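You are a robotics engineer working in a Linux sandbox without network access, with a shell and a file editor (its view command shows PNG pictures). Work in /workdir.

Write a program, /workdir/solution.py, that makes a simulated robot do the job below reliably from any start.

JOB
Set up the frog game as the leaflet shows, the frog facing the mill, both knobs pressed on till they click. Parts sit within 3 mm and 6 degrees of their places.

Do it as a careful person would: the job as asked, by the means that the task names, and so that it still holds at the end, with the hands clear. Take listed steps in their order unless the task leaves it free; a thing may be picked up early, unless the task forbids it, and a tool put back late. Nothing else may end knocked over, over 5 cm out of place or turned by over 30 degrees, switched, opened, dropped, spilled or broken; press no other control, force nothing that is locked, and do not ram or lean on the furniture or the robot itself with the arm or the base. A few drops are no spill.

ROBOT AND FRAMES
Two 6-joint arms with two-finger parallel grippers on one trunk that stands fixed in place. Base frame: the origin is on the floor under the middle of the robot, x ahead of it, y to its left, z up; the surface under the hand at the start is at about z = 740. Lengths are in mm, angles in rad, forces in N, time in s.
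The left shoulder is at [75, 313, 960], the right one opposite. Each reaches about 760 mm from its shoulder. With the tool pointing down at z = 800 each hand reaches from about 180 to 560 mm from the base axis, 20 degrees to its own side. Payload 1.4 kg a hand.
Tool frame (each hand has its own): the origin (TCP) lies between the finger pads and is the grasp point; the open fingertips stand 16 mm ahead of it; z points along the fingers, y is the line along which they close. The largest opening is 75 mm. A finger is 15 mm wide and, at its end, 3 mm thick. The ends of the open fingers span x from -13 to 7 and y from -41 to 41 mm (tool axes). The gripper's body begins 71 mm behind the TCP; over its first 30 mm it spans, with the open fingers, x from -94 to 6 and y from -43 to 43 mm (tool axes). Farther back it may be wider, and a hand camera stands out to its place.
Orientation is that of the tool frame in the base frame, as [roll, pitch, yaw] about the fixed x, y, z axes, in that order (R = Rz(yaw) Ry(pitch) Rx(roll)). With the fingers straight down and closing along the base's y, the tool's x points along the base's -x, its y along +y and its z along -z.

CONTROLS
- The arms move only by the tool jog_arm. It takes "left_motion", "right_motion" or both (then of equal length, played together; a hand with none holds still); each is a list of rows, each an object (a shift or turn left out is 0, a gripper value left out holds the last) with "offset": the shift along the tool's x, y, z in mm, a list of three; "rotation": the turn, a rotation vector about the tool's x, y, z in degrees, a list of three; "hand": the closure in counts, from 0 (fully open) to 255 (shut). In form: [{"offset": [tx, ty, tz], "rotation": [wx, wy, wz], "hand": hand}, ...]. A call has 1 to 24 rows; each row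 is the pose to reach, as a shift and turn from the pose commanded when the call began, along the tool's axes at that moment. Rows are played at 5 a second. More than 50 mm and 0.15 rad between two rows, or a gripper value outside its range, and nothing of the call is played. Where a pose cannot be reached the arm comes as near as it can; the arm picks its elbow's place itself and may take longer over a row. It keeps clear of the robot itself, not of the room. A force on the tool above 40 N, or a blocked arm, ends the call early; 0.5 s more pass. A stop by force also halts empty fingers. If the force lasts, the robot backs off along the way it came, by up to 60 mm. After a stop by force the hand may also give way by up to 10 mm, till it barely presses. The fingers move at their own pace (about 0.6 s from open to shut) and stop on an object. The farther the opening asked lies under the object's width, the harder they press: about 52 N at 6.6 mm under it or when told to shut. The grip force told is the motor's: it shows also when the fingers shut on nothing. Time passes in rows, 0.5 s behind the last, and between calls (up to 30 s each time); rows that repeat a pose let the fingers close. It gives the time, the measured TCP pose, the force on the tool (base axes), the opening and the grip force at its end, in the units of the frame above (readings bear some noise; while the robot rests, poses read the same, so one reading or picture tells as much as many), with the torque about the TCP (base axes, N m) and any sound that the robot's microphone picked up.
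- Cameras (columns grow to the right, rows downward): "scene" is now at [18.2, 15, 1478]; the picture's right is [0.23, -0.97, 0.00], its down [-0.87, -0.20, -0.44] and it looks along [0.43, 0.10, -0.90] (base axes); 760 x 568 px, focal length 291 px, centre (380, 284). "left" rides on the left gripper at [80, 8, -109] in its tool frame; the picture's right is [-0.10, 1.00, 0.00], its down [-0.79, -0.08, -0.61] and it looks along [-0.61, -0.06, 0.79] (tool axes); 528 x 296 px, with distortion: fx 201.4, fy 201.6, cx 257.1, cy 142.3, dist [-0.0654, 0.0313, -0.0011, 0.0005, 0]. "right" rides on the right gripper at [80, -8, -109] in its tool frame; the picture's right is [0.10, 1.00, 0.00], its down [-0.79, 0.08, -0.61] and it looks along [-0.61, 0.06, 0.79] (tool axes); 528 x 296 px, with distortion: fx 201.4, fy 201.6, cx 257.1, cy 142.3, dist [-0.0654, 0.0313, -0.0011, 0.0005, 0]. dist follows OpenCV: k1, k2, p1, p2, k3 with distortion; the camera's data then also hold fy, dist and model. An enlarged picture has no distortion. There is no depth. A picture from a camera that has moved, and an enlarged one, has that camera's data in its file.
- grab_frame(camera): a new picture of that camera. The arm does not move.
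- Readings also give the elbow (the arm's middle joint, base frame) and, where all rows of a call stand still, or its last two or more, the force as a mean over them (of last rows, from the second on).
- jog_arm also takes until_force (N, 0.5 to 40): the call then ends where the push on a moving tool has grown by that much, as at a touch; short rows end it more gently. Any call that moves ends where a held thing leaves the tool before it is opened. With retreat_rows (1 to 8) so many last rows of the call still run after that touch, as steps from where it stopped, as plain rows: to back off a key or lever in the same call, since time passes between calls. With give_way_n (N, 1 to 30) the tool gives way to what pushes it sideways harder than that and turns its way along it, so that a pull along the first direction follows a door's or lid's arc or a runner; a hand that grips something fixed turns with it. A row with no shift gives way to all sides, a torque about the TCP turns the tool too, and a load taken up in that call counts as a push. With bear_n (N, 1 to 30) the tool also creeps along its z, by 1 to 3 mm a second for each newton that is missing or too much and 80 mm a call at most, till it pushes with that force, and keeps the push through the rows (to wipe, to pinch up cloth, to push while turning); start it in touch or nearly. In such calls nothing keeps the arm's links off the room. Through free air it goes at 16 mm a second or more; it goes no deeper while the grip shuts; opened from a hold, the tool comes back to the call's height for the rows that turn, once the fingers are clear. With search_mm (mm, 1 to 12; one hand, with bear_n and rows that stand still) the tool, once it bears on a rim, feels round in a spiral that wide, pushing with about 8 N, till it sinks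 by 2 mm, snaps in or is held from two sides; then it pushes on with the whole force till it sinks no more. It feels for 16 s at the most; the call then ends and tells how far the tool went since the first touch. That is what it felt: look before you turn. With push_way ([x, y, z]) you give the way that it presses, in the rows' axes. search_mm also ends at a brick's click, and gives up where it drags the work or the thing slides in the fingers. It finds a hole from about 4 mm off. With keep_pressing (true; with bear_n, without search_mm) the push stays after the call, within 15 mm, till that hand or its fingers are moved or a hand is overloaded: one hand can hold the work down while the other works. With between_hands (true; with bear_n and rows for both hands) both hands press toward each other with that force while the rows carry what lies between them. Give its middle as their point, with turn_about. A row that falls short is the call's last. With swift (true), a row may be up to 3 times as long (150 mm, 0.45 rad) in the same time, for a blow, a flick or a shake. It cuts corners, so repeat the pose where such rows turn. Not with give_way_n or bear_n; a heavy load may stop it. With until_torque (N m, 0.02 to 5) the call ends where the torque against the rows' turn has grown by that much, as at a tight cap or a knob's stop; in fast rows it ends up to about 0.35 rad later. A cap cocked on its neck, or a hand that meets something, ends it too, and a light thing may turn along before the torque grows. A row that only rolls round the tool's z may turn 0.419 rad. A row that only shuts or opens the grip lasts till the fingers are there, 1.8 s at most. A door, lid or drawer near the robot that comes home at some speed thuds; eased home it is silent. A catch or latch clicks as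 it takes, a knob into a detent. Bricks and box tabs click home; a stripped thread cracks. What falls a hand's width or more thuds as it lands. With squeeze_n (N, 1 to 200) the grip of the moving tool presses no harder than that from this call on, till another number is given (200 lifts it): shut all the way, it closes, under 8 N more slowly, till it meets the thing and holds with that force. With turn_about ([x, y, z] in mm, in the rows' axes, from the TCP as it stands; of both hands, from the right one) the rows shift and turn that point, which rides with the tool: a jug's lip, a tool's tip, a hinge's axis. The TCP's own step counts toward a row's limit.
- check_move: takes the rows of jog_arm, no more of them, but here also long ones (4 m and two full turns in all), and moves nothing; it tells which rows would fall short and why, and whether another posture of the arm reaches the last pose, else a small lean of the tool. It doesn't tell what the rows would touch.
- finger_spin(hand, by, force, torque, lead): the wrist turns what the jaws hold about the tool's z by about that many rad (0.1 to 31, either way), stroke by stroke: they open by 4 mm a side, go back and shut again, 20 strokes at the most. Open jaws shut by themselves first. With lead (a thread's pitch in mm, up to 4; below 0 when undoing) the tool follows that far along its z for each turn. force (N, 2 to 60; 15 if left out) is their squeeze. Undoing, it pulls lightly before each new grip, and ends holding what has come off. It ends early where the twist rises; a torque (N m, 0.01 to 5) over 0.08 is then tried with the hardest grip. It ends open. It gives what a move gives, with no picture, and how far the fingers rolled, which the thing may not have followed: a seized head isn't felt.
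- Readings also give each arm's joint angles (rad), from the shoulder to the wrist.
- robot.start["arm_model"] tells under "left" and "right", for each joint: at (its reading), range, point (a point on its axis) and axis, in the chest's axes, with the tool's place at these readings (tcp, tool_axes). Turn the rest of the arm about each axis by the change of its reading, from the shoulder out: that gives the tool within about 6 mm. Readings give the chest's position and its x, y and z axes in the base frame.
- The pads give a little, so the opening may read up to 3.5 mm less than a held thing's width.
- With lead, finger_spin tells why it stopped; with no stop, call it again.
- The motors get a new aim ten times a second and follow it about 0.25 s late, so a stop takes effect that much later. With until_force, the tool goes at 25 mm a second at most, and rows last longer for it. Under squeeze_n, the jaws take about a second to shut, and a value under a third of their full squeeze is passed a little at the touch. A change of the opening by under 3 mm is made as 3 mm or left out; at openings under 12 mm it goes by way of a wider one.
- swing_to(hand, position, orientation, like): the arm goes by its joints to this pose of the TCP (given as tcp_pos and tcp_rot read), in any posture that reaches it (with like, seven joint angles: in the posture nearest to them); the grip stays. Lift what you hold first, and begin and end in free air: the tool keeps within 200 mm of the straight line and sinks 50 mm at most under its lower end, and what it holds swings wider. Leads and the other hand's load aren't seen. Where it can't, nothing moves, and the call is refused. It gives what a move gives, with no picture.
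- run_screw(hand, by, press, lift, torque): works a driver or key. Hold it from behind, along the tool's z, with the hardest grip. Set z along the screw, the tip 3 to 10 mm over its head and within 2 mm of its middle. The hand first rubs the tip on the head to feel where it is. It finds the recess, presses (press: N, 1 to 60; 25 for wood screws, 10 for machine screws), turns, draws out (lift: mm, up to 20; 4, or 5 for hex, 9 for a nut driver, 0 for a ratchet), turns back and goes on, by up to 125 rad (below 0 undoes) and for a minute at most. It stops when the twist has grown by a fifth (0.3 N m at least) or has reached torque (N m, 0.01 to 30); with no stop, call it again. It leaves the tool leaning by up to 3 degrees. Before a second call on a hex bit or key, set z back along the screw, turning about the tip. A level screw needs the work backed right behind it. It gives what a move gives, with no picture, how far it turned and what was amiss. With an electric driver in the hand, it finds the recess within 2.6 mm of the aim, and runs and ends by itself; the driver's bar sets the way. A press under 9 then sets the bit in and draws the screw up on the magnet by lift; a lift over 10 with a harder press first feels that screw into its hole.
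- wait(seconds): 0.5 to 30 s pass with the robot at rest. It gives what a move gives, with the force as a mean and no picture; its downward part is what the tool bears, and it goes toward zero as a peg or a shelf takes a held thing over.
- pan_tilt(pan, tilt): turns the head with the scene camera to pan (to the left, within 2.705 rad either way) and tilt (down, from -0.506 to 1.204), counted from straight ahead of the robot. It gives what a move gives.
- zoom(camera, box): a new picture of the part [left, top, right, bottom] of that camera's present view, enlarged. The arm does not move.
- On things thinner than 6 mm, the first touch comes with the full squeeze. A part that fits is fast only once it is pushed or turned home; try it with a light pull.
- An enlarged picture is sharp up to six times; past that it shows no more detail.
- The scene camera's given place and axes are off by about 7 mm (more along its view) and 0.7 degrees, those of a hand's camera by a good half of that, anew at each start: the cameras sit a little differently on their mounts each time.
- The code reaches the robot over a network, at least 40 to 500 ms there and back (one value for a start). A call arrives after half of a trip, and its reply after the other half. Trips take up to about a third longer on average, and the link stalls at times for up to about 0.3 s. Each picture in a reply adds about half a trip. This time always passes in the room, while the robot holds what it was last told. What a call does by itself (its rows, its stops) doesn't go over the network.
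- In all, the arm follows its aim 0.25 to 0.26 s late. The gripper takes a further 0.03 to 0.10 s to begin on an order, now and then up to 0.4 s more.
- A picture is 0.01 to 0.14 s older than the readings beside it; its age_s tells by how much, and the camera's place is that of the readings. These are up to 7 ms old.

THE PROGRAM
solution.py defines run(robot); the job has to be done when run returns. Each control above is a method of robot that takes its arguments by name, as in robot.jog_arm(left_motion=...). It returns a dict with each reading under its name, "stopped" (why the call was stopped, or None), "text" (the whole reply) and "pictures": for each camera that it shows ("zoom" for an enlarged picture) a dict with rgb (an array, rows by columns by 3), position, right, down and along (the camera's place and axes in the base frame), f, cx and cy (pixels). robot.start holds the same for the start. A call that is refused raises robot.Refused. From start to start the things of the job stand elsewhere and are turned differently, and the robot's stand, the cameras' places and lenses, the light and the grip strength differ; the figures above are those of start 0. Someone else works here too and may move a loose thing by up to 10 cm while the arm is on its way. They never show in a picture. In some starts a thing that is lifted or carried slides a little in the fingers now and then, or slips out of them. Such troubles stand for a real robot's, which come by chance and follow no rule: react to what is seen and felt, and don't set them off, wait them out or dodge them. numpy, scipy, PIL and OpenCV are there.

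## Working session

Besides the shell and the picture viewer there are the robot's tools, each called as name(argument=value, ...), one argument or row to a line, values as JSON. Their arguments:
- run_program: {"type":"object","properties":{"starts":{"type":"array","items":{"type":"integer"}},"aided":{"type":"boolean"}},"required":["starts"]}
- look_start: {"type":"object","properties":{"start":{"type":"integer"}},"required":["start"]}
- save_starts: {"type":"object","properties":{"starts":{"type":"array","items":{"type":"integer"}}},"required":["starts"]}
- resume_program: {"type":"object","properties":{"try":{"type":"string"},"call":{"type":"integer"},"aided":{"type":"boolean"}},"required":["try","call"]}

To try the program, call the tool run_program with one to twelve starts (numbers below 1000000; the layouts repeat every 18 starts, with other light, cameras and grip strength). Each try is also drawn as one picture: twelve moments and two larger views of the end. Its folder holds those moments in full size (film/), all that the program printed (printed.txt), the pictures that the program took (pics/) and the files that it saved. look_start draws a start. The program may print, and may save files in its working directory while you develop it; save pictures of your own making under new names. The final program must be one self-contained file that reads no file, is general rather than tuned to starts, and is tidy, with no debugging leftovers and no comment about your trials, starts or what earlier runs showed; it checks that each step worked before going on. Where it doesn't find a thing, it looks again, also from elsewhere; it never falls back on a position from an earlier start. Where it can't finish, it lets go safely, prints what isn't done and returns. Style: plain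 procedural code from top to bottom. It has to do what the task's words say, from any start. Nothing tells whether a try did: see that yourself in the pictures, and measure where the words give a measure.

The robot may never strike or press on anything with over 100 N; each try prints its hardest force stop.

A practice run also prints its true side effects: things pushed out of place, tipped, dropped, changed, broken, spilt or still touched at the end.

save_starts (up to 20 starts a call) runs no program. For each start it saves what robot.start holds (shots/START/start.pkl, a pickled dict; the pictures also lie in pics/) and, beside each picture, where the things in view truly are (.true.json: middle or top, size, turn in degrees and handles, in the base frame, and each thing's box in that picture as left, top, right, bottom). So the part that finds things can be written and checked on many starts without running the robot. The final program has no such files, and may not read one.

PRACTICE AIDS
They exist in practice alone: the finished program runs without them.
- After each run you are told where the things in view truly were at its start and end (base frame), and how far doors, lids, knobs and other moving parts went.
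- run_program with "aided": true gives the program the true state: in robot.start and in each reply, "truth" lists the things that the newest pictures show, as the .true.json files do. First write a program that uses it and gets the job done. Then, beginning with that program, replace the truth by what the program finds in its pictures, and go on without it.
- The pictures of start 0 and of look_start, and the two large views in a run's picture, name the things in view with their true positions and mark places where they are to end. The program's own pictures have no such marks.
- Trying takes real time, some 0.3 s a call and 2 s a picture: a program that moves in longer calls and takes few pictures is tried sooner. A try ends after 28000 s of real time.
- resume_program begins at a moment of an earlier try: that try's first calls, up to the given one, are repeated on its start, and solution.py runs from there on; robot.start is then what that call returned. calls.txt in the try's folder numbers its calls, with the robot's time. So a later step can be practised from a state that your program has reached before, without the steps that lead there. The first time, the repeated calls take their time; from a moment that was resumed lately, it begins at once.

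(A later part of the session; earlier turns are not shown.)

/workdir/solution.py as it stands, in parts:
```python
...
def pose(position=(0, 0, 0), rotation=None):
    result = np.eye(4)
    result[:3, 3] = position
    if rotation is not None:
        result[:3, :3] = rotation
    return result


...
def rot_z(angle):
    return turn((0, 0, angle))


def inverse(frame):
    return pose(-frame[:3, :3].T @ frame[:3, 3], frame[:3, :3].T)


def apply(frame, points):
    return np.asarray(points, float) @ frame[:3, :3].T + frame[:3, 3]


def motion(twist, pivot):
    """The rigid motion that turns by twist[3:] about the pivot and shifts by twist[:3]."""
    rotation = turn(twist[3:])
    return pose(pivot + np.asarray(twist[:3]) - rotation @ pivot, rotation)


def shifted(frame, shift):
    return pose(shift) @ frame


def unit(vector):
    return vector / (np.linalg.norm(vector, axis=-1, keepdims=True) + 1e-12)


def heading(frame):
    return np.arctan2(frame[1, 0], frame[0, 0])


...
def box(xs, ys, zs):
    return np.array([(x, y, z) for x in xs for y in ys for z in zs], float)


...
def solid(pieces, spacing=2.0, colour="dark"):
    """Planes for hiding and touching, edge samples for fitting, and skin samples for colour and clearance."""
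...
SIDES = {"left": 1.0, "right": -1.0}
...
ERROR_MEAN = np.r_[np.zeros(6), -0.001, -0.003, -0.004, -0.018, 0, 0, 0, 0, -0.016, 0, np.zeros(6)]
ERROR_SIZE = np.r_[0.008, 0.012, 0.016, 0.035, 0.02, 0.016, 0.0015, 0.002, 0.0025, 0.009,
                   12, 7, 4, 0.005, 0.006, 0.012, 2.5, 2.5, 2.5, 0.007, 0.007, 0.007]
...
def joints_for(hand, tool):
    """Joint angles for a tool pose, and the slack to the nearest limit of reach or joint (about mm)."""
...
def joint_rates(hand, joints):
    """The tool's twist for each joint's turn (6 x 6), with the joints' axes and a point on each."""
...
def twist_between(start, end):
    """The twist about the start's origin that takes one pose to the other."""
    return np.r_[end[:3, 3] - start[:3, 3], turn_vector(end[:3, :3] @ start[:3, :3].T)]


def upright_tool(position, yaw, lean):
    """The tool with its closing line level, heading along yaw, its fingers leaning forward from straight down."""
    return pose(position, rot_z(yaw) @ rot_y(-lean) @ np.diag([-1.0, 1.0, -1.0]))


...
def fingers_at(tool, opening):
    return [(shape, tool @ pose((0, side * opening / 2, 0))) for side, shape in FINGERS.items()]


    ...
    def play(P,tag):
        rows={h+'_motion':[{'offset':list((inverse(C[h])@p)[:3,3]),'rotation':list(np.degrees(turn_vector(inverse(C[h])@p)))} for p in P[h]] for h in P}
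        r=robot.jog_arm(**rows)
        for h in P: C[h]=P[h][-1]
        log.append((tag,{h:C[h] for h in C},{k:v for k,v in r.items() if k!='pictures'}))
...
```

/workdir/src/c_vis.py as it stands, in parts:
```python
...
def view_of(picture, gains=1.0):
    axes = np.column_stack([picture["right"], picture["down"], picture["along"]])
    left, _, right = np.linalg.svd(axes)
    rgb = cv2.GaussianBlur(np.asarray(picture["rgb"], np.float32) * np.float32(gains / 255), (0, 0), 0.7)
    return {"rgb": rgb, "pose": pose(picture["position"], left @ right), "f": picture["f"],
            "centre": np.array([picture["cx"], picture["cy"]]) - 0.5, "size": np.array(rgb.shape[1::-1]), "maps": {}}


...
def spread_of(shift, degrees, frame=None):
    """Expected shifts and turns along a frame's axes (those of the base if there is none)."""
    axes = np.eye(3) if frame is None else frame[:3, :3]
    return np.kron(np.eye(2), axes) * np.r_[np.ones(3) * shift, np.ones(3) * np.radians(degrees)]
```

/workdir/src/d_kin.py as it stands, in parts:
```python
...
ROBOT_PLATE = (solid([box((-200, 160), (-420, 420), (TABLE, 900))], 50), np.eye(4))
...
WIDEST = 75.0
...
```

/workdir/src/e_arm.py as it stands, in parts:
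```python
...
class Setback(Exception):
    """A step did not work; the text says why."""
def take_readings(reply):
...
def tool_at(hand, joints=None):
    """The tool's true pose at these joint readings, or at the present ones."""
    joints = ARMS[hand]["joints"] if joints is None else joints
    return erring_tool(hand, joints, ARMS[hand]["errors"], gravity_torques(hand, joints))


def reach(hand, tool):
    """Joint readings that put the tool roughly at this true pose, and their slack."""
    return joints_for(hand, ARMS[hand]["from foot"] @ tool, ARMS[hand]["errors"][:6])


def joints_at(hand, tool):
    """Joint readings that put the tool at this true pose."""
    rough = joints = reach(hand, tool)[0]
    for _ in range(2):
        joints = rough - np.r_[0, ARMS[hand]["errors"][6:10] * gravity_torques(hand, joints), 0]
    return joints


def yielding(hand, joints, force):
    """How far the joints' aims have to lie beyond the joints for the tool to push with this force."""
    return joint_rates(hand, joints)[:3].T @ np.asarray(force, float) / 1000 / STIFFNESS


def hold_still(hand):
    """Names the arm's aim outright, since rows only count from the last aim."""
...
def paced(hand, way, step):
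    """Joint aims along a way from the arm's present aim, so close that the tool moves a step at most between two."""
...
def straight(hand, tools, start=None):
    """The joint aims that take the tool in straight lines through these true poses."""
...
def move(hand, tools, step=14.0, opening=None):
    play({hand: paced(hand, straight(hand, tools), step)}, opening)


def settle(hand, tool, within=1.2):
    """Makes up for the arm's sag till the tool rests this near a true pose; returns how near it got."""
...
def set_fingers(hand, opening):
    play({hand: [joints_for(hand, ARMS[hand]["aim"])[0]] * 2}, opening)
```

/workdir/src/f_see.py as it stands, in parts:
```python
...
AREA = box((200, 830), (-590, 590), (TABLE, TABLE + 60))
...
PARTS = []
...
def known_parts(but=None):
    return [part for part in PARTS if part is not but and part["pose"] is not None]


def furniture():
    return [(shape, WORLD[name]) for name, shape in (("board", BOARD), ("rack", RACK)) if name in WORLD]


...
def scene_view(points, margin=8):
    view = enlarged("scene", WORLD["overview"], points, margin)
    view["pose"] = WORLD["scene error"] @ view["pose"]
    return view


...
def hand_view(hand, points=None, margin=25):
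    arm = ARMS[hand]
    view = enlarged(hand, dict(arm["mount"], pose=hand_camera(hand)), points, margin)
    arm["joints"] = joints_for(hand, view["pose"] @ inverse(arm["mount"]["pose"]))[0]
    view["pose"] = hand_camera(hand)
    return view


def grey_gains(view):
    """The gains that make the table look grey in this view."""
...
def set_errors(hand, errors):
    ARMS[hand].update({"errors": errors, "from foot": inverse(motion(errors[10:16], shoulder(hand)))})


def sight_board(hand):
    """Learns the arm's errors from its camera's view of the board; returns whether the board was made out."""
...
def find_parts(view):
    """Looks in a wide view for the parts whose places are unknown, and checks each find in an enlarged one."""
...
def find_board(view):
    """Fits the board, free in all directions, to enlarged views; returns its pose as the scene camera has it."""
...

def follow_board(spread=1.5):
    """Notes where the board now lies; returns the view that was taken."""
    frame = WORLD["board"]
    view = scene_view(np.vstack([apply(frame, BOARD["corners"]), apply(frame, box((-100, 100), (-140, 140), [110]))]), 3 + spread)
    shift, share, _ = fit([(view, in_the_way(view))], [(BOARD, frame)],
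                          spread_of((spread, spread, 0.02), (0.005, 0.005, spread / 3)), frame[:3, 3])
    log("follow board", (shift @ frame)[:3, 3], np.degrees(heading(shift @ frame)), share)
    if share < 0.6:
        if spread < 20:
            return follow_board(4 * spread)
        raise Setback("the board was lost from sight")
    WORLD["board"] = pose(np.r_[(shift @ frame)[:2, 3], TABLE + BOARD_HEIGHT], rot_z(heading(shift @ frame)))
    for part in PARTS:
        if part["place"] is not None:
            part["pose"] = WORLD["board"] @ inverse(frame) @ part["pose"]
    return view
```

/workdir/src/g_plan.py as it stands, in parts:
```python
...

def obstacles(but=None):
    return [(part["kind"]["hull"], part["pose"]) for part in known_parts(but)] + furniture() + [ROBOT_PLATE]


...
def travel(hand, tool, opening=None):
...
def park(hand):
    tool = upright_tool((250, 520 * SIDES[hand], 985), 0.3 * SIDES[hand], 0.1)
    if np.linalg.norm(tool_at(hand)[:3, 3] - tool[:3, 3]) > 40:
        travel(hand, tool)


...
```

```bash
cd /workdir
python - <<'E'
s=open('/workdir/src/g_plan.py').read()
s=s.replace('''    return [(part["kind"]["hull"], part["pose"]) for part in known_parts(but)] + furniture() + [ROBOT_PLATE]
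''','''    bodies = [(part["kind"]["hull"], part["pose"]) for part in known_parts(but)] + furniture() + [ROBOT_PLATE]
    return bodies if "board" in WORLD else bodies + [UNSEEN]
''').replace('''def obstacles(''','''UNSEEN = (solid([box((200, 900), (-600, 600), (TABLE, TABLE + 115))], 60), np.eye(4))


def obstacles(''')
open('/workdir/src/g_plan.py','w').write(s)
E
cat > src/h_board.py <<'E'

# ---------------------------------------------------------------- getting ready, and sliding the board

WORK_X = 375.0  # with the board's middle here, the arms reach its back posts
# Poses from which the left hand's camera looks at the board to learn the arm's errors: (x, y, z) from the board, yaw, lean.
LOOKS = [((-200, 175, 150), -2.0, 0.4), ((-140, 255, 170), -1.9, -0.4), ((-270, 45, 100), -1.5, -0.2), ((-200, 45, 110), 0.5, -0.3),
         ((-120, 95, 100), 0.4, 0.9), ((30, 35, 110), -0.3, 0.7), ((50, 245, 170), -1.0, 0.8)]


def get_ready(robot):
    pictures = robot.start["pictures"]
    WORLD.update({"robot": robot, "scene error": np.eye(4), "gains": {name: grey_gains(view_of(pictures[name])) for name in pictures}})
    take_readings(robot.start)
    for hand, arm in ARMS.items():
        view = view_of(pictures[hand])
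        arm["mount"] = {"pose": inverse(arm["read"]) @ view["pose"], "f": 0.97 * view["f"], "centre": view["centre"], "size": view["size"]}
        set_errors(hand, ERROR_MEAN)
        hold_still(hand)
    for hand in SIDES:
        park(hand)
    robot.pan_tilt(pan=0.0, tilt=1.03)
    WORLD["overview"] = view_of(robot.grab_frame(camera="scene")["pictures"]["scene"])
    PARTS[:] = [{"name": name, "kind": kind, "pose": None, "place": None} for name, kind in KINDS.items() for _ in kind["places"]]


def survey():
    """Finds the board, which also puts the scene camera's pose right, and the parts."""
    seen = find_board(scene_view(AREA, 0))
    WORLD["board"] = WORLD["home"] = pose((seen[0, 3], seen[1, 3], TABLE + BOARD_HEIGHT), rot_z(heading(seen)))
    WORLD["scene error"] = WORLD["board"] @ inverse(seen)
    WORLD["overview"]["pose"] = WORLD["scene error"] @ WORLD["overview"]["pose"]
    find_parts(scene_view(AREA, 0))


def learn_arm(hand):
    side = SIDES[hand]
    for offset, yaw, lean in LOOKS:
        tool = upright_tool(WORLD["board"][:3, 3] + np.multiply(offset, (1, side, 1)), side * yaw, lean)
        if reach(hand, tool)[1] > 5:
            travel(hand, tool, WIDEST)
            sight_board(hand)
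    if len(ARMS[hand]["sightings"]) < 4:
        raise Setback("the %s hand's camera did not make out the board" % hand)


def slide_board(goal, pushers, within):
    """Slides the board to the goal with both hands; pushers holds the shut fingers' poses in the board's frame."""
    tools = {hand: WORLD["board"] @ pushers[hand] for hand in SIDES}
    for hand, tool in tools.items():
        travel(hand, shifted(tool, 45 * Z), 0)
        sight_board(hand)
    for hand, tool in tools.items():
        move(hand, [shifted(tool, 25 * Z)])
        settle(hand, shifted(tool, 25 * Z), 2)
        move(hand, [tool], 8)
    way = unit(goal[:3, 3] - WORLD["board"][:3, 3])
    for _ in range(6):
        twist, before = twist_between(WORLD["board"], goal), WORLD["board"]
        if twist[:3] @ way < within:
            break
        shares = np.linspace(0, 1, 3 + int(np.linalg.norm(twist[:3]) / 8))[1:]
        aims = {hand: tool_at(hand, joints_for(hand, ARMS[hand]["aim"])[0]) for hand in SIDES}
        places = {hand: tool_at(hand)[:3, 3] for hand in SIDES}
        play({hand: [joints_at(hand, motion(twist * share, before[:3, 3]) @ aims[hand]) for share in shares] for hand in SIDES})
        for hand in SIDES:
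            log("slide", hand, ARMS[hand]["force"], (joints_for(hand, ARMS[hand]["aim"])[0] - ARMS[hand]["joints"]) * 1000, joint_rates(hand, ARMS[hand]["joints"])[:3].T @ ARMS[hand]["force"] / 100, tool_at(hand)[:3, 3])
        gone = np.mean([(tool_at(hand)[:3, 3] - places[hand]) @ way for hand in SIDES])
        move_board(shifted(before, gone * way))
        follow_board(5)
    tools = {hand: shifted(tool_at(hand), -3 * way) for hand in SIDES}
    play({hand: paced(hand, straight(hand, [tool]), 8) for hand, tool in tools.items()})
    play({hand: paced(hand, straight(hand, [shifted(tool, 45 * Z)]), 12) for hand, tool in tools.items()})
    follow_board()


def pull_board():
    """Draws the board toward the robot by its two front holes."""
    pushers = {}
    for hand, side in SIDES.items():
        tools = [upright_tool((HOLE_X, side * HOLE_Y, 0), -0.2 * side, lean) @ pose((6, 0, 2)) for lean in np.arange(0, 0.6, 0.03)]
        pushers[hand] = next((tool for tool in tools if reach(hand, shifted(WORLD["board"] @ tool, 45 * Z))[1] > 12), tools[-1])
    slide_board(shifted(WORLD["home"], (WORK_X - WORLD["home"][0, 3]) * X), pushers, 8)
E
python - <<'E'
s=open('/workdir/src/f_see.py').read()
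a=s.index('''    WORLD["board"] = pose(np.r_[(shift @ frame)''')
s=s[:a]+'''    move_board(pose(np.r_[(shift @ frame)[:2, 3], TABLE + BOARD_HEIGHT], rot_z(heading(shift @ frame))))
    return view
'''
s=s.replace('''def follow_board(''','''def move_board(frame):
    for part in PARTS:
        if part["place"] is not None:
            part["pose"] = frame @ inverse(WORLD["board"]) @ part["pose"]
    WORLD["board"] = frame


def follow_board(''')
open('/workdir/src/f_see.py','w').write(s)
E
cat > src/z_run.py <<'E'


def run(robot):
    DEV["file"] = open("log.txt", "w")
    get_ready(robot)
    survey()
    for hand in SIDES:
        learn_arm(hand)
        log(hand, (ARMS[hand]["errors"] - ERROR_MEAN) / ERROR_SIZE)
        for opening in (75, 30):
            set_fingers(hand, opening)
            view = hand_view(hand, apply(tool_at(hand), box((-20, 7), (-45, 45), (-20, 16))))
            shift, share, cov = fit([(view, [])], fingers_at(tool_at(hand), ARMS[hand]["opening"]), spread_of(2, 0.1), tool_at(hand)[:3, 3])
            log("fingers", ARMS[hand]["opening"], (inverse(tool_at(hand)) @ shift @ tool_at(hand))[:3, 3], share)
        park(hand)
    pull_board()
    hand = "left"
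    for lean in (0, 0.7):
        tool = upright_tool((560 if lean else 400, 90 if lean else 60, 790 if not lean else 752), -0.5, lean)
        if lean: tool = upright_tool((470, 60, 790), -0.1, 0.5)
        travel(hand, shifted(tool, 30 * Z), 0)
        for force in ((0, 0, -6), (0, 0, -12), (0, 2.5, -12), (0, -2.5, -12), (2.5, 0, -12), (-2.5, 0, -12)):
            q = joints_at(hand, tool)
            play({hand: paced(hand, [q + yielding(hand, q, force)], 5)})
            reply = take_readings(robot.wait(seconds=1))
            log("press", force, ARMS[hand]["force"], (joints_for(hand, ARMS[hand]["aim"])[0] - ARMS[hand]["joints"]) * 1000, joint_rates(hand, ARMS[hand]["joints"]).T @ np.r_[ARMS[hand]["force"] / 100, 10 * np.array(reply[hand + "_ft_torque"])], tool_at(hand)[:3, 3])
        move(hand, [shifted(tool, 30 * Z)])
        if not lean: park("right")
E
cat > dev/build.sh <<'E'
cd /workdir; cat src/[a-z]_*.py > solution.py; python -c "import ast;ast.parse(open('solution.py').read())"; wc -l solution.py
E
sh dev/build.sh
```

```text
1389 solution.py
```

run_program(
  starts=[0,1],
)

```text
start 0: the program crashed; ended at 103 s after 79 calls; force stops 1, the hardest at 50 N; side effects: none; picture: runs/010_start0/film.png
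truly, at the start (base frame, mm): tall post middle [511.0, 350.0, 794.0], turned -93.0 degrees; short post middle [396.0, 269.0, 769.0], turned -63.0 degrees; tall post middle [574.0, 432.0, 794.0], turned -84.0 degrees; short post middle [378.0, 405.0, 769.0], turned -110.0 degrees; back panel middle [540.0, 310.0, 792.0], turned 0.0 degrees; side panel middle [540.0, 260.0, 784.0], turned 0.0 degrees; side panel middle [540.0, 210.0, 784.0], turned 0.0 degrees; cast frog middle [655.0, -268.0, 773.0], turned -99.0 degrees; mill frame middle [560.0, -236.0, 763.0], turned -128.0 degrees; paddle wheel middle [446.0, -243.0, 753.0], turned -56.0 degrees; bridge middle [603.0, -369.0, 767.0], turned -104.0 degrees; bridge middle [496.0, -341.0, 767.0], turned -119.0 degrees; post knob middle [375.0, -271.0, 754.0], turned -117.0 degrees; post knob middle [387.0, -341.0, 754.0], turned -69.0 degrees
truly, at the end (base frame, mm): tall post middle [511.0, 350.0, 794.0], turned -93.0 degrees; short post middle [396.0, 269.0, 769.0], turned -63.0 degrees; tall post middle [574.0, 432.0, 794.0], turned -84.0 degrees; short post middle [378.0, 405.0, 769.0], turned -110.0 degrees; back panel middle [540.0, 310.0, 792.0], turned 0.0 degrees; side panel middle [540.0, 260.0, 784.0], turned 0.0 degrees; side panel middle [540.0, 210.0, 784.0], turned 0.0 degrees; cast frog middle [655.0, -268.0, 773.0], turned -99.0 degrees; mill frame middle [560.0, -236.0, 763.0], turned -128.0 degrees; paddle wheel middle [446.0, -243.0, 753.0], turned -56.0 degrees; bridge middle [603.0, -369.0, 767.0], turned -104.0 degrees; bridge middle [496.0, -341.0, 767.0], turned -119.0 degrees; post knob middle [375.0, -271.0, 754.0], turned -117.0 degrees; post knob middle [387.0, -341.0, 754.0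], turned -69.0 degrees; game board middle [486.0, -14.0, 757.0], turned -91.0 degrees
Traceback (most recent call last):
  File "solution.py", line 1377, in run
    pull_board()
    ~~~~~~~~~~^^
  File "solution.py", line 1350, in pull_board
    slide_board(shifted(WORLD["home"], (WORK_X - WORLD["home"][0, 3]) * X), pushers, 8)
    ~~~~~~~~~~~^^^^^^^^^^^^^^^^^^^^^^^^^^^^^^^^^^^^^^^^^^^^^^^^^^^^^^^^^^^^^^^^^^^^^^^^
  File "solution.py", line 1332, in slide_board
    play({hand: [joints_at(hand, motion(twist * share, before[:3, 3]) @ aims[hand]) for share in shares] for hand in SIDES})
    ~~~~^^^^^^^^^^^^^^^^^^^^^^^^^^^^^^^^^^^^^^^^^^^^^^^^^^^^^^^^^^^^^^^^^^^^^^^^^^^^^^^^^^^^^^^^^^^^^^^^^^^^^^^^^^^^^^^^^^^^
  File "solution.py", line 735, in play
    raise Setback("the arm stopped: %s" % reply["stopped"])
<run_path>.Setback: the arm stopped: stopped in row 14 (left hand): the force on the tool passed its limit at 50 N (the readings are from after the stop) (hand on the robot's body); the commanded pose is now the measured one

start 1: the program crashed; ended at 101 s after 84 calls; force stops 0; side effects: none; picture: runs/010_start1/film.png
truly, at the start (base frame, mm): tall post middle [740.0, 301.0, 794.0], turned -92.0 degrees; short post middle [493.0, 390.0, 769.0], turned -63.0 degrees; tall post middle [612.0, 429.0, 794.0], turned -84.0 degrees; short post middle [496.0, 443.0, 769.0], turned -58.0 degrees; back panel middle [540.0, 310.0, 792.0], turned 0.0 degrees; side panel middle [540.0, 260.0, 784.0], turned 0.0 degrees; side panel middle [540.0, 210.0, 784.0], turned 0.0 degrees; cast frog middle [649.0, -259.0, 773.0], turned -64.0 degrees; mill frame middle [512.0, -231.0, 763.0], turned -101.0 degrees; paddle wheel middle [401.0, -246.0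, 753.0], turned -55.0 degrees; bridge middle [599.0, -355.0, 767.0], turned -110.0 degrees; bridge middle [506.0, -380.0, 767.0], turned -76.0 degrees; post knob middle [409.0, -313.0, 754.0], turned -106.0 degrees; post knob middle [535.0, -460.0, 754.0], turned -73.0 degrees
truly, at the end (base frame, mm): tall post middle [740.0, 301.0, 794.0], turned -92.0 degrees; short post middle [493.0, 390.0, 769.0], turned -63.0 degrees; tall post middle [612.0, 429.0, 794.0], turned -84.0 degrees; short post middle [496.0, 443.0, 769.0], turned -58.0 degrees; back panel middle [540.0, 310.0, 792.0], turned 0.0 degrees; side panel middle [540.0, 260.0, 784.0], turned 0.0 degrees; side panel middle [540.0, 210.0, 784.0], turned 0.0 degrees; cast frog middle [649.0, -259.0, 773.0], turned -64.0 degrees; mill frame middle [512.0, -231.0, 763.0], turned -101.0 degrees; paddle wheel middle [401.0, -246.0, 753.0], turned -55.0 degrees; bridge middle [599.0, -355.0, 767.0], turned -110.0 degrees; bridge middle [506.0, -380.0, 767.0], turned -76.0 degrees; post knob middle [409.0, -313.0, 754.0], turned -106.0 degrees; post knob middle [535.0, -460.0, 754.0], turned -73.0 degrees; game board middle [358.0, -14.0, 757.0], turned -88.0 degrees
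Traceback (most recent call last):
  File "solution.py", line 1382, in run
    travel(hand, shifted(tool, 30 * Z), 0)
    ~~~~~~^^^^^^^^^^^^^^^^^^^^^^^^^^^^^^^^
  File "solution.py", line 1118, in travel
    play({hand: paced(hand, route(hand, joints_at(hand, tool)), 30 if arm["part"] else 40)}, opening)
    ~~~~^^^^^^^^^^^^^^^^^^^^^^^^^^^^^^^^^^^^^^^^^^^^^^^^^^^^^^^^^^^^^^^^^^^^^^^^^^^^^^^^^^^^^^^^^^^^^
  File "solution.py", line 735, in play
    raise Setback("the arm stopped: %s" % reply["stopped"])
<run_path>.Setback: the arm stopped: stopped in row 4 (right hand): the arm was blocked (forearm on the other arm); the commanded pose is now the measured one
```

```bash
cd /workdir; wc -l src/*; cat runs/010_start1/log.txt; grep -v sight runs/010_start0/log.txt
```

```text
  163 src/a_geo.py
  137 src/b_parts.py
  225 src/c_vis.py
  124 src/d_kin.py
  117 src/e_arm.py
  291 src/f_see.py
  211 src/g_plan.py
   82 src/h_board.py
   11 src/y_dev.py
   28 src/z_run.py
 1389 total
   2 board [549.9  -7.7 771.8] [ 1.1 -0.3 -0.4] 0.92
   3 confirm back panel 1010.00 [543.2 318.5 744.7] 89.53 [('back ', np.float64(0.9)), ('back ', np.float64(0.9))]
   3 writing 0.24 -1.00
   3 confirm side panel 459.25 [543.1 268.5 744.9] -0.43 [('side ', np.float64(0.86)), ('side ', np.float64(0.58))]
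   4 confirm side panel 296.53 [543.2 218.5 745. ] -0.40 [('side ', np.float64(0.87)), ('side ', np.float64(0.57))]
   4 confirm frog 235.15 [ 653.3 -251.2  739.6] 25.93 [('frog', np.float64(0.82)), ('frog', np.float64(0.43)), ('frog', np.float64(0.82)), ('frog', np.float64(0.81))]
   5 confirm mill 203.71 [ 510.5 -223.4  739.8] -11.25 [('mill', np.float64(0.89)), ('mill', np.float64(0.88))]
   5 confirm knob 98.72 [ 405.8 -304.   739.9] -177.51 [('knob', np.float64(0.71))]
   5 confirm knob 85.09 [ 529.6 -450.8  740.2] -177.35 [('knob', np.float64(0.69))]
   6 confirm bridge 232.14 [ 504.9 -373.8  739.6] -166.59 [('bridg', np.float64(0.87)), ('bridg', np.float64(0.87))]
   6 confirm bridge 194.06 [ 597.9 -348.7  740. ] -20.49 [('bridg', np.float64(0.82)), ('bridg', np.float64(0.82)), ('bridg', np.float64(0.82))]
   7 confirm wheel 128.75 [ 399.3 -237.5  753.2] -146.45 [('wheel', np.float64(0.66)), ('wheel', np.float64(0.66)), ('wheel', np.float64(0.25)), ('wheel', np.float64(0.25))]
   7 confirm tall post 309.00 [615.7 436.1 740. ] -174.34 [('tall ', np.float64(0.8)), ('tall ', np.float64(0.57)), ('tall ', np.float64(0.8))]
   8 confirm tall post 253.48 [742.2 307.  740.1] 177.32 [('tall ', np.float64(0.77)), ('tall ', np.float64(0.47)), ('tall ', np.float64(0.76)), ('short', np.float64(0.63))]
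   8 confirm short post 191.99 [567.8   2.3 774. ] -179.78 [('short', np.float64(0.3)), ('short', np.float64(0.38)), ('short', np.float64(0.21))]
   8 confirm short post 189.19 [470.2 -19.7 774. ] -136.83 [('short', np.float64(0.2)), ('short', np.float64(0.2)), ('short', np.float64(0.2))]
   9 confirm short post 163.70 [499.7 450.5 740. ] -148.33 [('short', np.float64(0.58)), ('short', np.float64(0.92)), ('short', np.float64(0.51))]
   9 confirm short post 142.01 [495.6 398.2 740. ] -153.52 [('short', np.float64(0.5)), ('short', np.float64(0.92)), ('short', np.float64(0.93))]
   9 sight left 0.91 [ 6.1 -1.3  4.  -2.6 -4.8 -1.8] [0.7 1.  1.5]
   9 sight left 0.94 [ 0.   1.6 -2.   0.1  0.3 -0.1] [0.8 0.6 1.3]
  10 sight left 0.93 [-1.   0.5 -2.   0.1 -0.3 -0.1] [0.6 0.8 1.1]
  10 sight left 0.92 [-2.2  3.5 -0.4  0.1 -0.3 -0.2] [0.5 0.9 0.6]
  10 sight left 0.91 [-0.6  3.2 -0.2  0.2  0.4  0.2] [0.5 0.4 0.3]
  10 sight left 0.95 [-0.7 -0.5  0.8 -0.2  0.1  0. ] [0.4 0.4 0.3]
  10 sight left 0.90 [-0.6 -0.5 -0.9 -0.1  0.2 -0.1] [0.8 0.7 0.7]
  10 left [-0.  -0.  -0.4 -1.7 -0.5  2.   0.3  0.6 -1.6  0.7 -1.1  1.4 -0.2  0.  -0.1 -0.  -0.1  0.7  0.6 -0.8 -0.5  0.6]
  10 fingers 74.90 [-1.   0.2  0.8] 0.58
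  10 fingers 30.00 [-0.8  0.4  0.1] 0.59
  11 sight right 0.86 [ 0.8  9.   1.8  0.6 -1.6 -0.1] [0.7 1.  1.4]
  11 sight right 0.90 [-1.9  0.2  1.5 -0.   0.3 -0.4] [0.9 0.6 1.3]
  11 sight right 0.86 [ 0.2  2.5  0.6  0.1 -0.1  0.1] [0.5 0.7 1.1]
  11 sight right 0.87 [-0.9 -0.   0.3  0.3  0.2  0.1] [0.5 1.  0.6]
  11 sight right 0.85 [-1.6 -1.8 -1.2 -0.1  0.3 -0.1] [0.5 0.4 0.3]
  12 sight right 0.89 [-0.7  0.7  0.1  0.1  0.1  0. ] [0.4 0.4 0.3]
  12 sight right 0.84 [-0.4 -1.3 -0.2  0.1  0.2  0. ] [0.8 0.7 0.8]
  12 right [-0.3  0.3 -0.5 -0.5  0.  -0.1  0.6  0.2 -1.5  0.4 -0.5  1.4 -0.5  0.7  0.5 -0.4  0.1  0.5 -0.6 -0.5  0.3 -0.2]
  12 fingers 74.90 [-2.   0.5 -0.4] 0.59
  12 fingers 30.40 [-1.8  0.4 -1. ] 0.49
  12 sight left 0.93 [-2.4 -0.6 -0.3 -0.   0.1 -0.2] [0.2 0.2 0.3]
  12 sight right 0.85 [-1.2  0.5 -0.6  0.   0.1  0.1] [0.2 0.2 0.3]
  12 slide left [12.7  1.   7.7] [ -11.4   10.1   15.6  214.7 -146.5  -17. ] [ 33.1 -47.3 -56.3 -26.1  14.9   1.3] [394.6  67.2 785.1]
  12 slide right [13.2 -1.1  8.4] [ 11.4  14.   13.4 230.5 126.7  12.6] [-31.4 -50.3 -61.3 -28.3 -14.1  -1.5] [396.3 -80.6 783.5]
  13 follow board [456.4  -6.8 774. ] -0.03 0.85
  13 slide left [14.6  2.9  6.6] [ -15.    16.4    4.7  179.1 -180.1  -12.4] [ 40.9 -35.9 -47.8 -21.6  21.8   2.3] [307.5  69.6 782.5]
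  13 slide right [12.1 -3.2 17.8] [ 12.5  11.8  16.9 195.2 171.7   8.4] [-33.3 -67.1 -65.8 -22.1 -19.5  -2.4] [311.1 -80.7 781.4]
  13 follow board [369.   -4.7 774. ] 1.45 0.79
  13 follow board [367.5  -4.6 774. ] 1.57 0.30
  13 follow board [358.  -5. 774.] 1.47 0.83
   2 board [551.6   0.  785.3] [ 0.7 -0.2  0.6] 0.94
   3 confirm back panel 936.82 [539.7 326.4 744.7] 90.48 [('back ', np.float64(0.87)), ('back ', np.float64(0.87)), ('side ', np.float64(0.33)), ('side ', np.float64(0.54))]
   3 writing 0.23 -1.00
   3 confirm side panel 336.86 [540.2 276.  744.9] 0.56 [('side ', np.float64(0.8)), ('side ', np.float64(0.53))]
   4 confirm side panel 179.00 [541.  226.1 744.9] 0.58 [('side ', np.float64(0.57)), ('side ', np.float64(0.54))]
   5 confirm frog 160.03 [ 665.8 -253.   739.6] -8.35 [('frog', np.float64(0.78)), ('frog', np.float64(0.78)), ('frog', np.float64(0.39)), ('frog', np.float64(0.44))]
   6 confirm mill 211.51 [ 564.7 -221.   739.7] -37.65 [('mill', np.float64(0.85)), ('mill', np.float64(0.85)), ('mill', np.float64(0.82))]
   6 confirm knob 106.30 [ 391.6 -327.2  739.8] -175.92 [('knob', np.float64(0.63))]
   6 confirm knob 103.78 [ 379.1 -257.6  739.9] -174.79 [('knob', np.float64(0.67))]
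   6 confirm bridge 239.72 [ 501.6 -327.1  739.9] -29.33 [('bridg', np.float64(0.79)), ('bridg', np.float64(0.79)), ('bridg', np.float64(0.79))]
   7 confirm bridge 208.18 [ 608.7 -354.5  740. ] -14.11 [('bridg', np.float64(0.84)), ('bridg', np.float64(0.84)), ('bridg', np.float64(0.84))]
   7 confirm wheel 131.46 [ 449.8 -229.5  753.3] -144.74 [('wheel', np.float64(0.68)), ('wheel', np.float64(0.69)), ('wheel', np.float64(0.24)), ('wheel', np.float64(0.23))]
   8 confirm tall post 339.10 [571.  447.2 740.1] -173.37 [('tall ', np.float64(0.77)), ('tall ', np.float64(0.53)), ('tall ', np.float64(0.77)), ('short', np.float64(0.62))]
   8 confirm tall post 218.15 [507.6 363.  740.2] 177.92 [('tall ', np.float64(0.9)), ('tall ', np.float64(0.45))]
   8 confirm short post 188.55 [567.8  10.4 774. ] -178.20 [('short', np.float64(0.24)), ('short', np.float64(0.41)), ('short', np.float64(0.25))]
   9 confirm short post 184.26 [474.7  19.1 774. ] 179.89 [('short', np.float64(0.21)), ('short', np.float64(0.28)), ('short', np.float64(0.19))]
   9 confirm short post 168.09 [375.5 419.2 740. ] -109.80 [('short', np.float64(0.93)), ('short', np.float64(0.41)), ('short', np.float64(0.93))]
   9 confirm short post 165.34 [ 803.4 -197.6  740.2] -129.72 [('short', np.float64(0.21)), ('short', np.float64(0.26)), ('short', np.float64(0.2))]
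  10 confirm short post 161.83 [ 793.9 -142.3  740. ] -169.51 [('short', np.float64(0.2)), ('short', np.float64(0.2)), ('short', np.float64(0.19))]
  10 confirm short post 123.31 [395.1 282.8 740. ] -152.72 [('short', np.float64(0.93)), ('short', np.float64(0.6)), ('short', np.float64(0.93))]
  11 left [ 0.4 -0.1 -0.7 -2.   0.4  1.   0.3  0.5 -1.9  0.7 -1.7  1.2 -0.2 -0.1  0.6  0.6 -0.5 -0.6 -0.9  0.9  0.   0.6]
  11 fingers 75.10 [-1.3 -0.3  1.3] 0.59
  11 fingers 29.40 [-1.  -0.4  0.7] 0.57
  12 right [ 0.2  0.2  0.2 -1.9  0.3  0.8  0.7 -0.1 -1.1  0.5 -0.6  1.4  0.2  0.1  0.2  0.2  1.3  1.9  0.7 -0.9 -0.3 -0.3]
  13 fingers 75.10 [-2.1  0.6 -0.4] 0.61
  13 fingers 29.40 [-2.1  0.6  0.2] 0.49
  13 slide left [ 9.   1.2 15.5] [ -8.1  19.6  16.2 189.6 -86.8 -17.7] [ 25.1 -70.7 -62.7 -22.1  11.7   1.2] [383.4  68.6 788.1]
  13 slide right [ 8.9 -1.2 17. ] [  6.4  21.7  16.9 241.8 115.8  20.1] [-23.1 -76.9 -67.1 -23.1 -11.5  -1.5] [399.5 -68.3 786.5]
  14 follow board [431.6   1.2 774. ] 0.53 0.28
  14 follow board [487.8   0.7 774. ] -0.02 0.86
```

View /workdir/runs/010_start0/film.png

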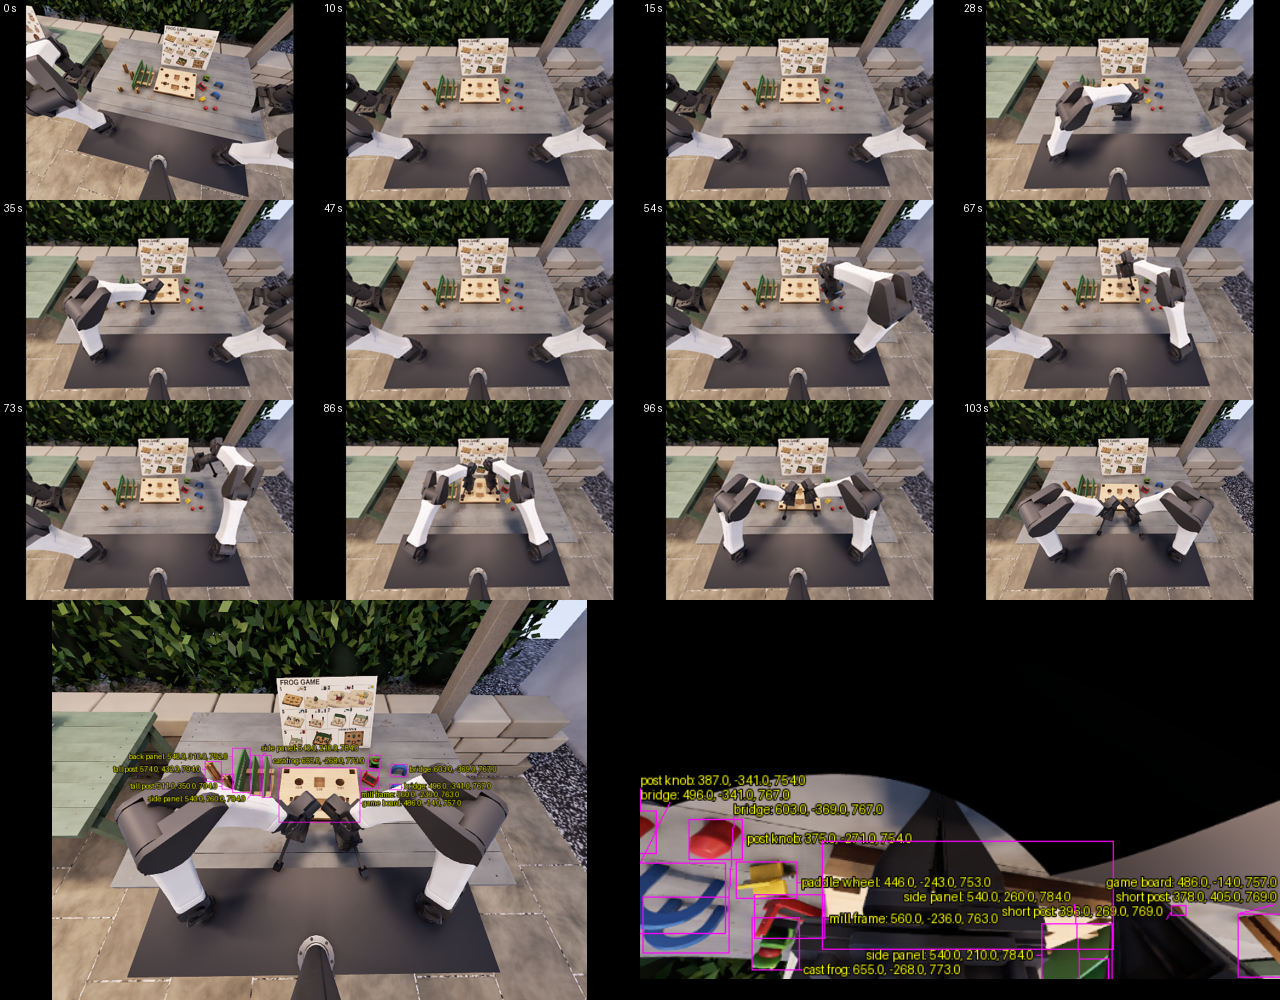

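```bash
cd /workdir; ls; ls src dev runs; wc -l src/*
```

```text
dev
pics
runs
shots
solution.py
src
start0
dev:
b0.py
build.sh
cal.pkl
cal1.py
e1.py
e2.py
e3.py
errs.pkl
f2.py
g0.py
g1.py
g2.py
g3.py
g4.py
g5.py
j0.py
j1.py
k0.py
k1.py
kin.py
lib.py
looks.py
m.png
mont.py
mv0.py
o1.txt
o2.txt
old_kin.py
p0.py
p1.py
sf.py
t0.py
v0.py
v1.py

runs:
002_start1
003_start1
004_start1
005_start1
006_start1
006_start2
006_start3
007_start1
008_start1
009_start1
009_start3
010_start0
010_start1

src:
a_geo.py
b_parts.py
c_vis.py
d_kin.py
e_arm.py
f_see.py
g_plan.py
h_board.py
y_dev.py
z_run.py
  163 src/a_geo.py
  137 src/b_parts.py
  225 src/c_vis.py
  124 src/d_kin.py
  117 src/e_arm.py
  291 src/f_see.py
  211 src/g_plan.py
   82 src/h_board.py
   11 src/y_dev.py
   28 src/z_run.py
 1389 total
```

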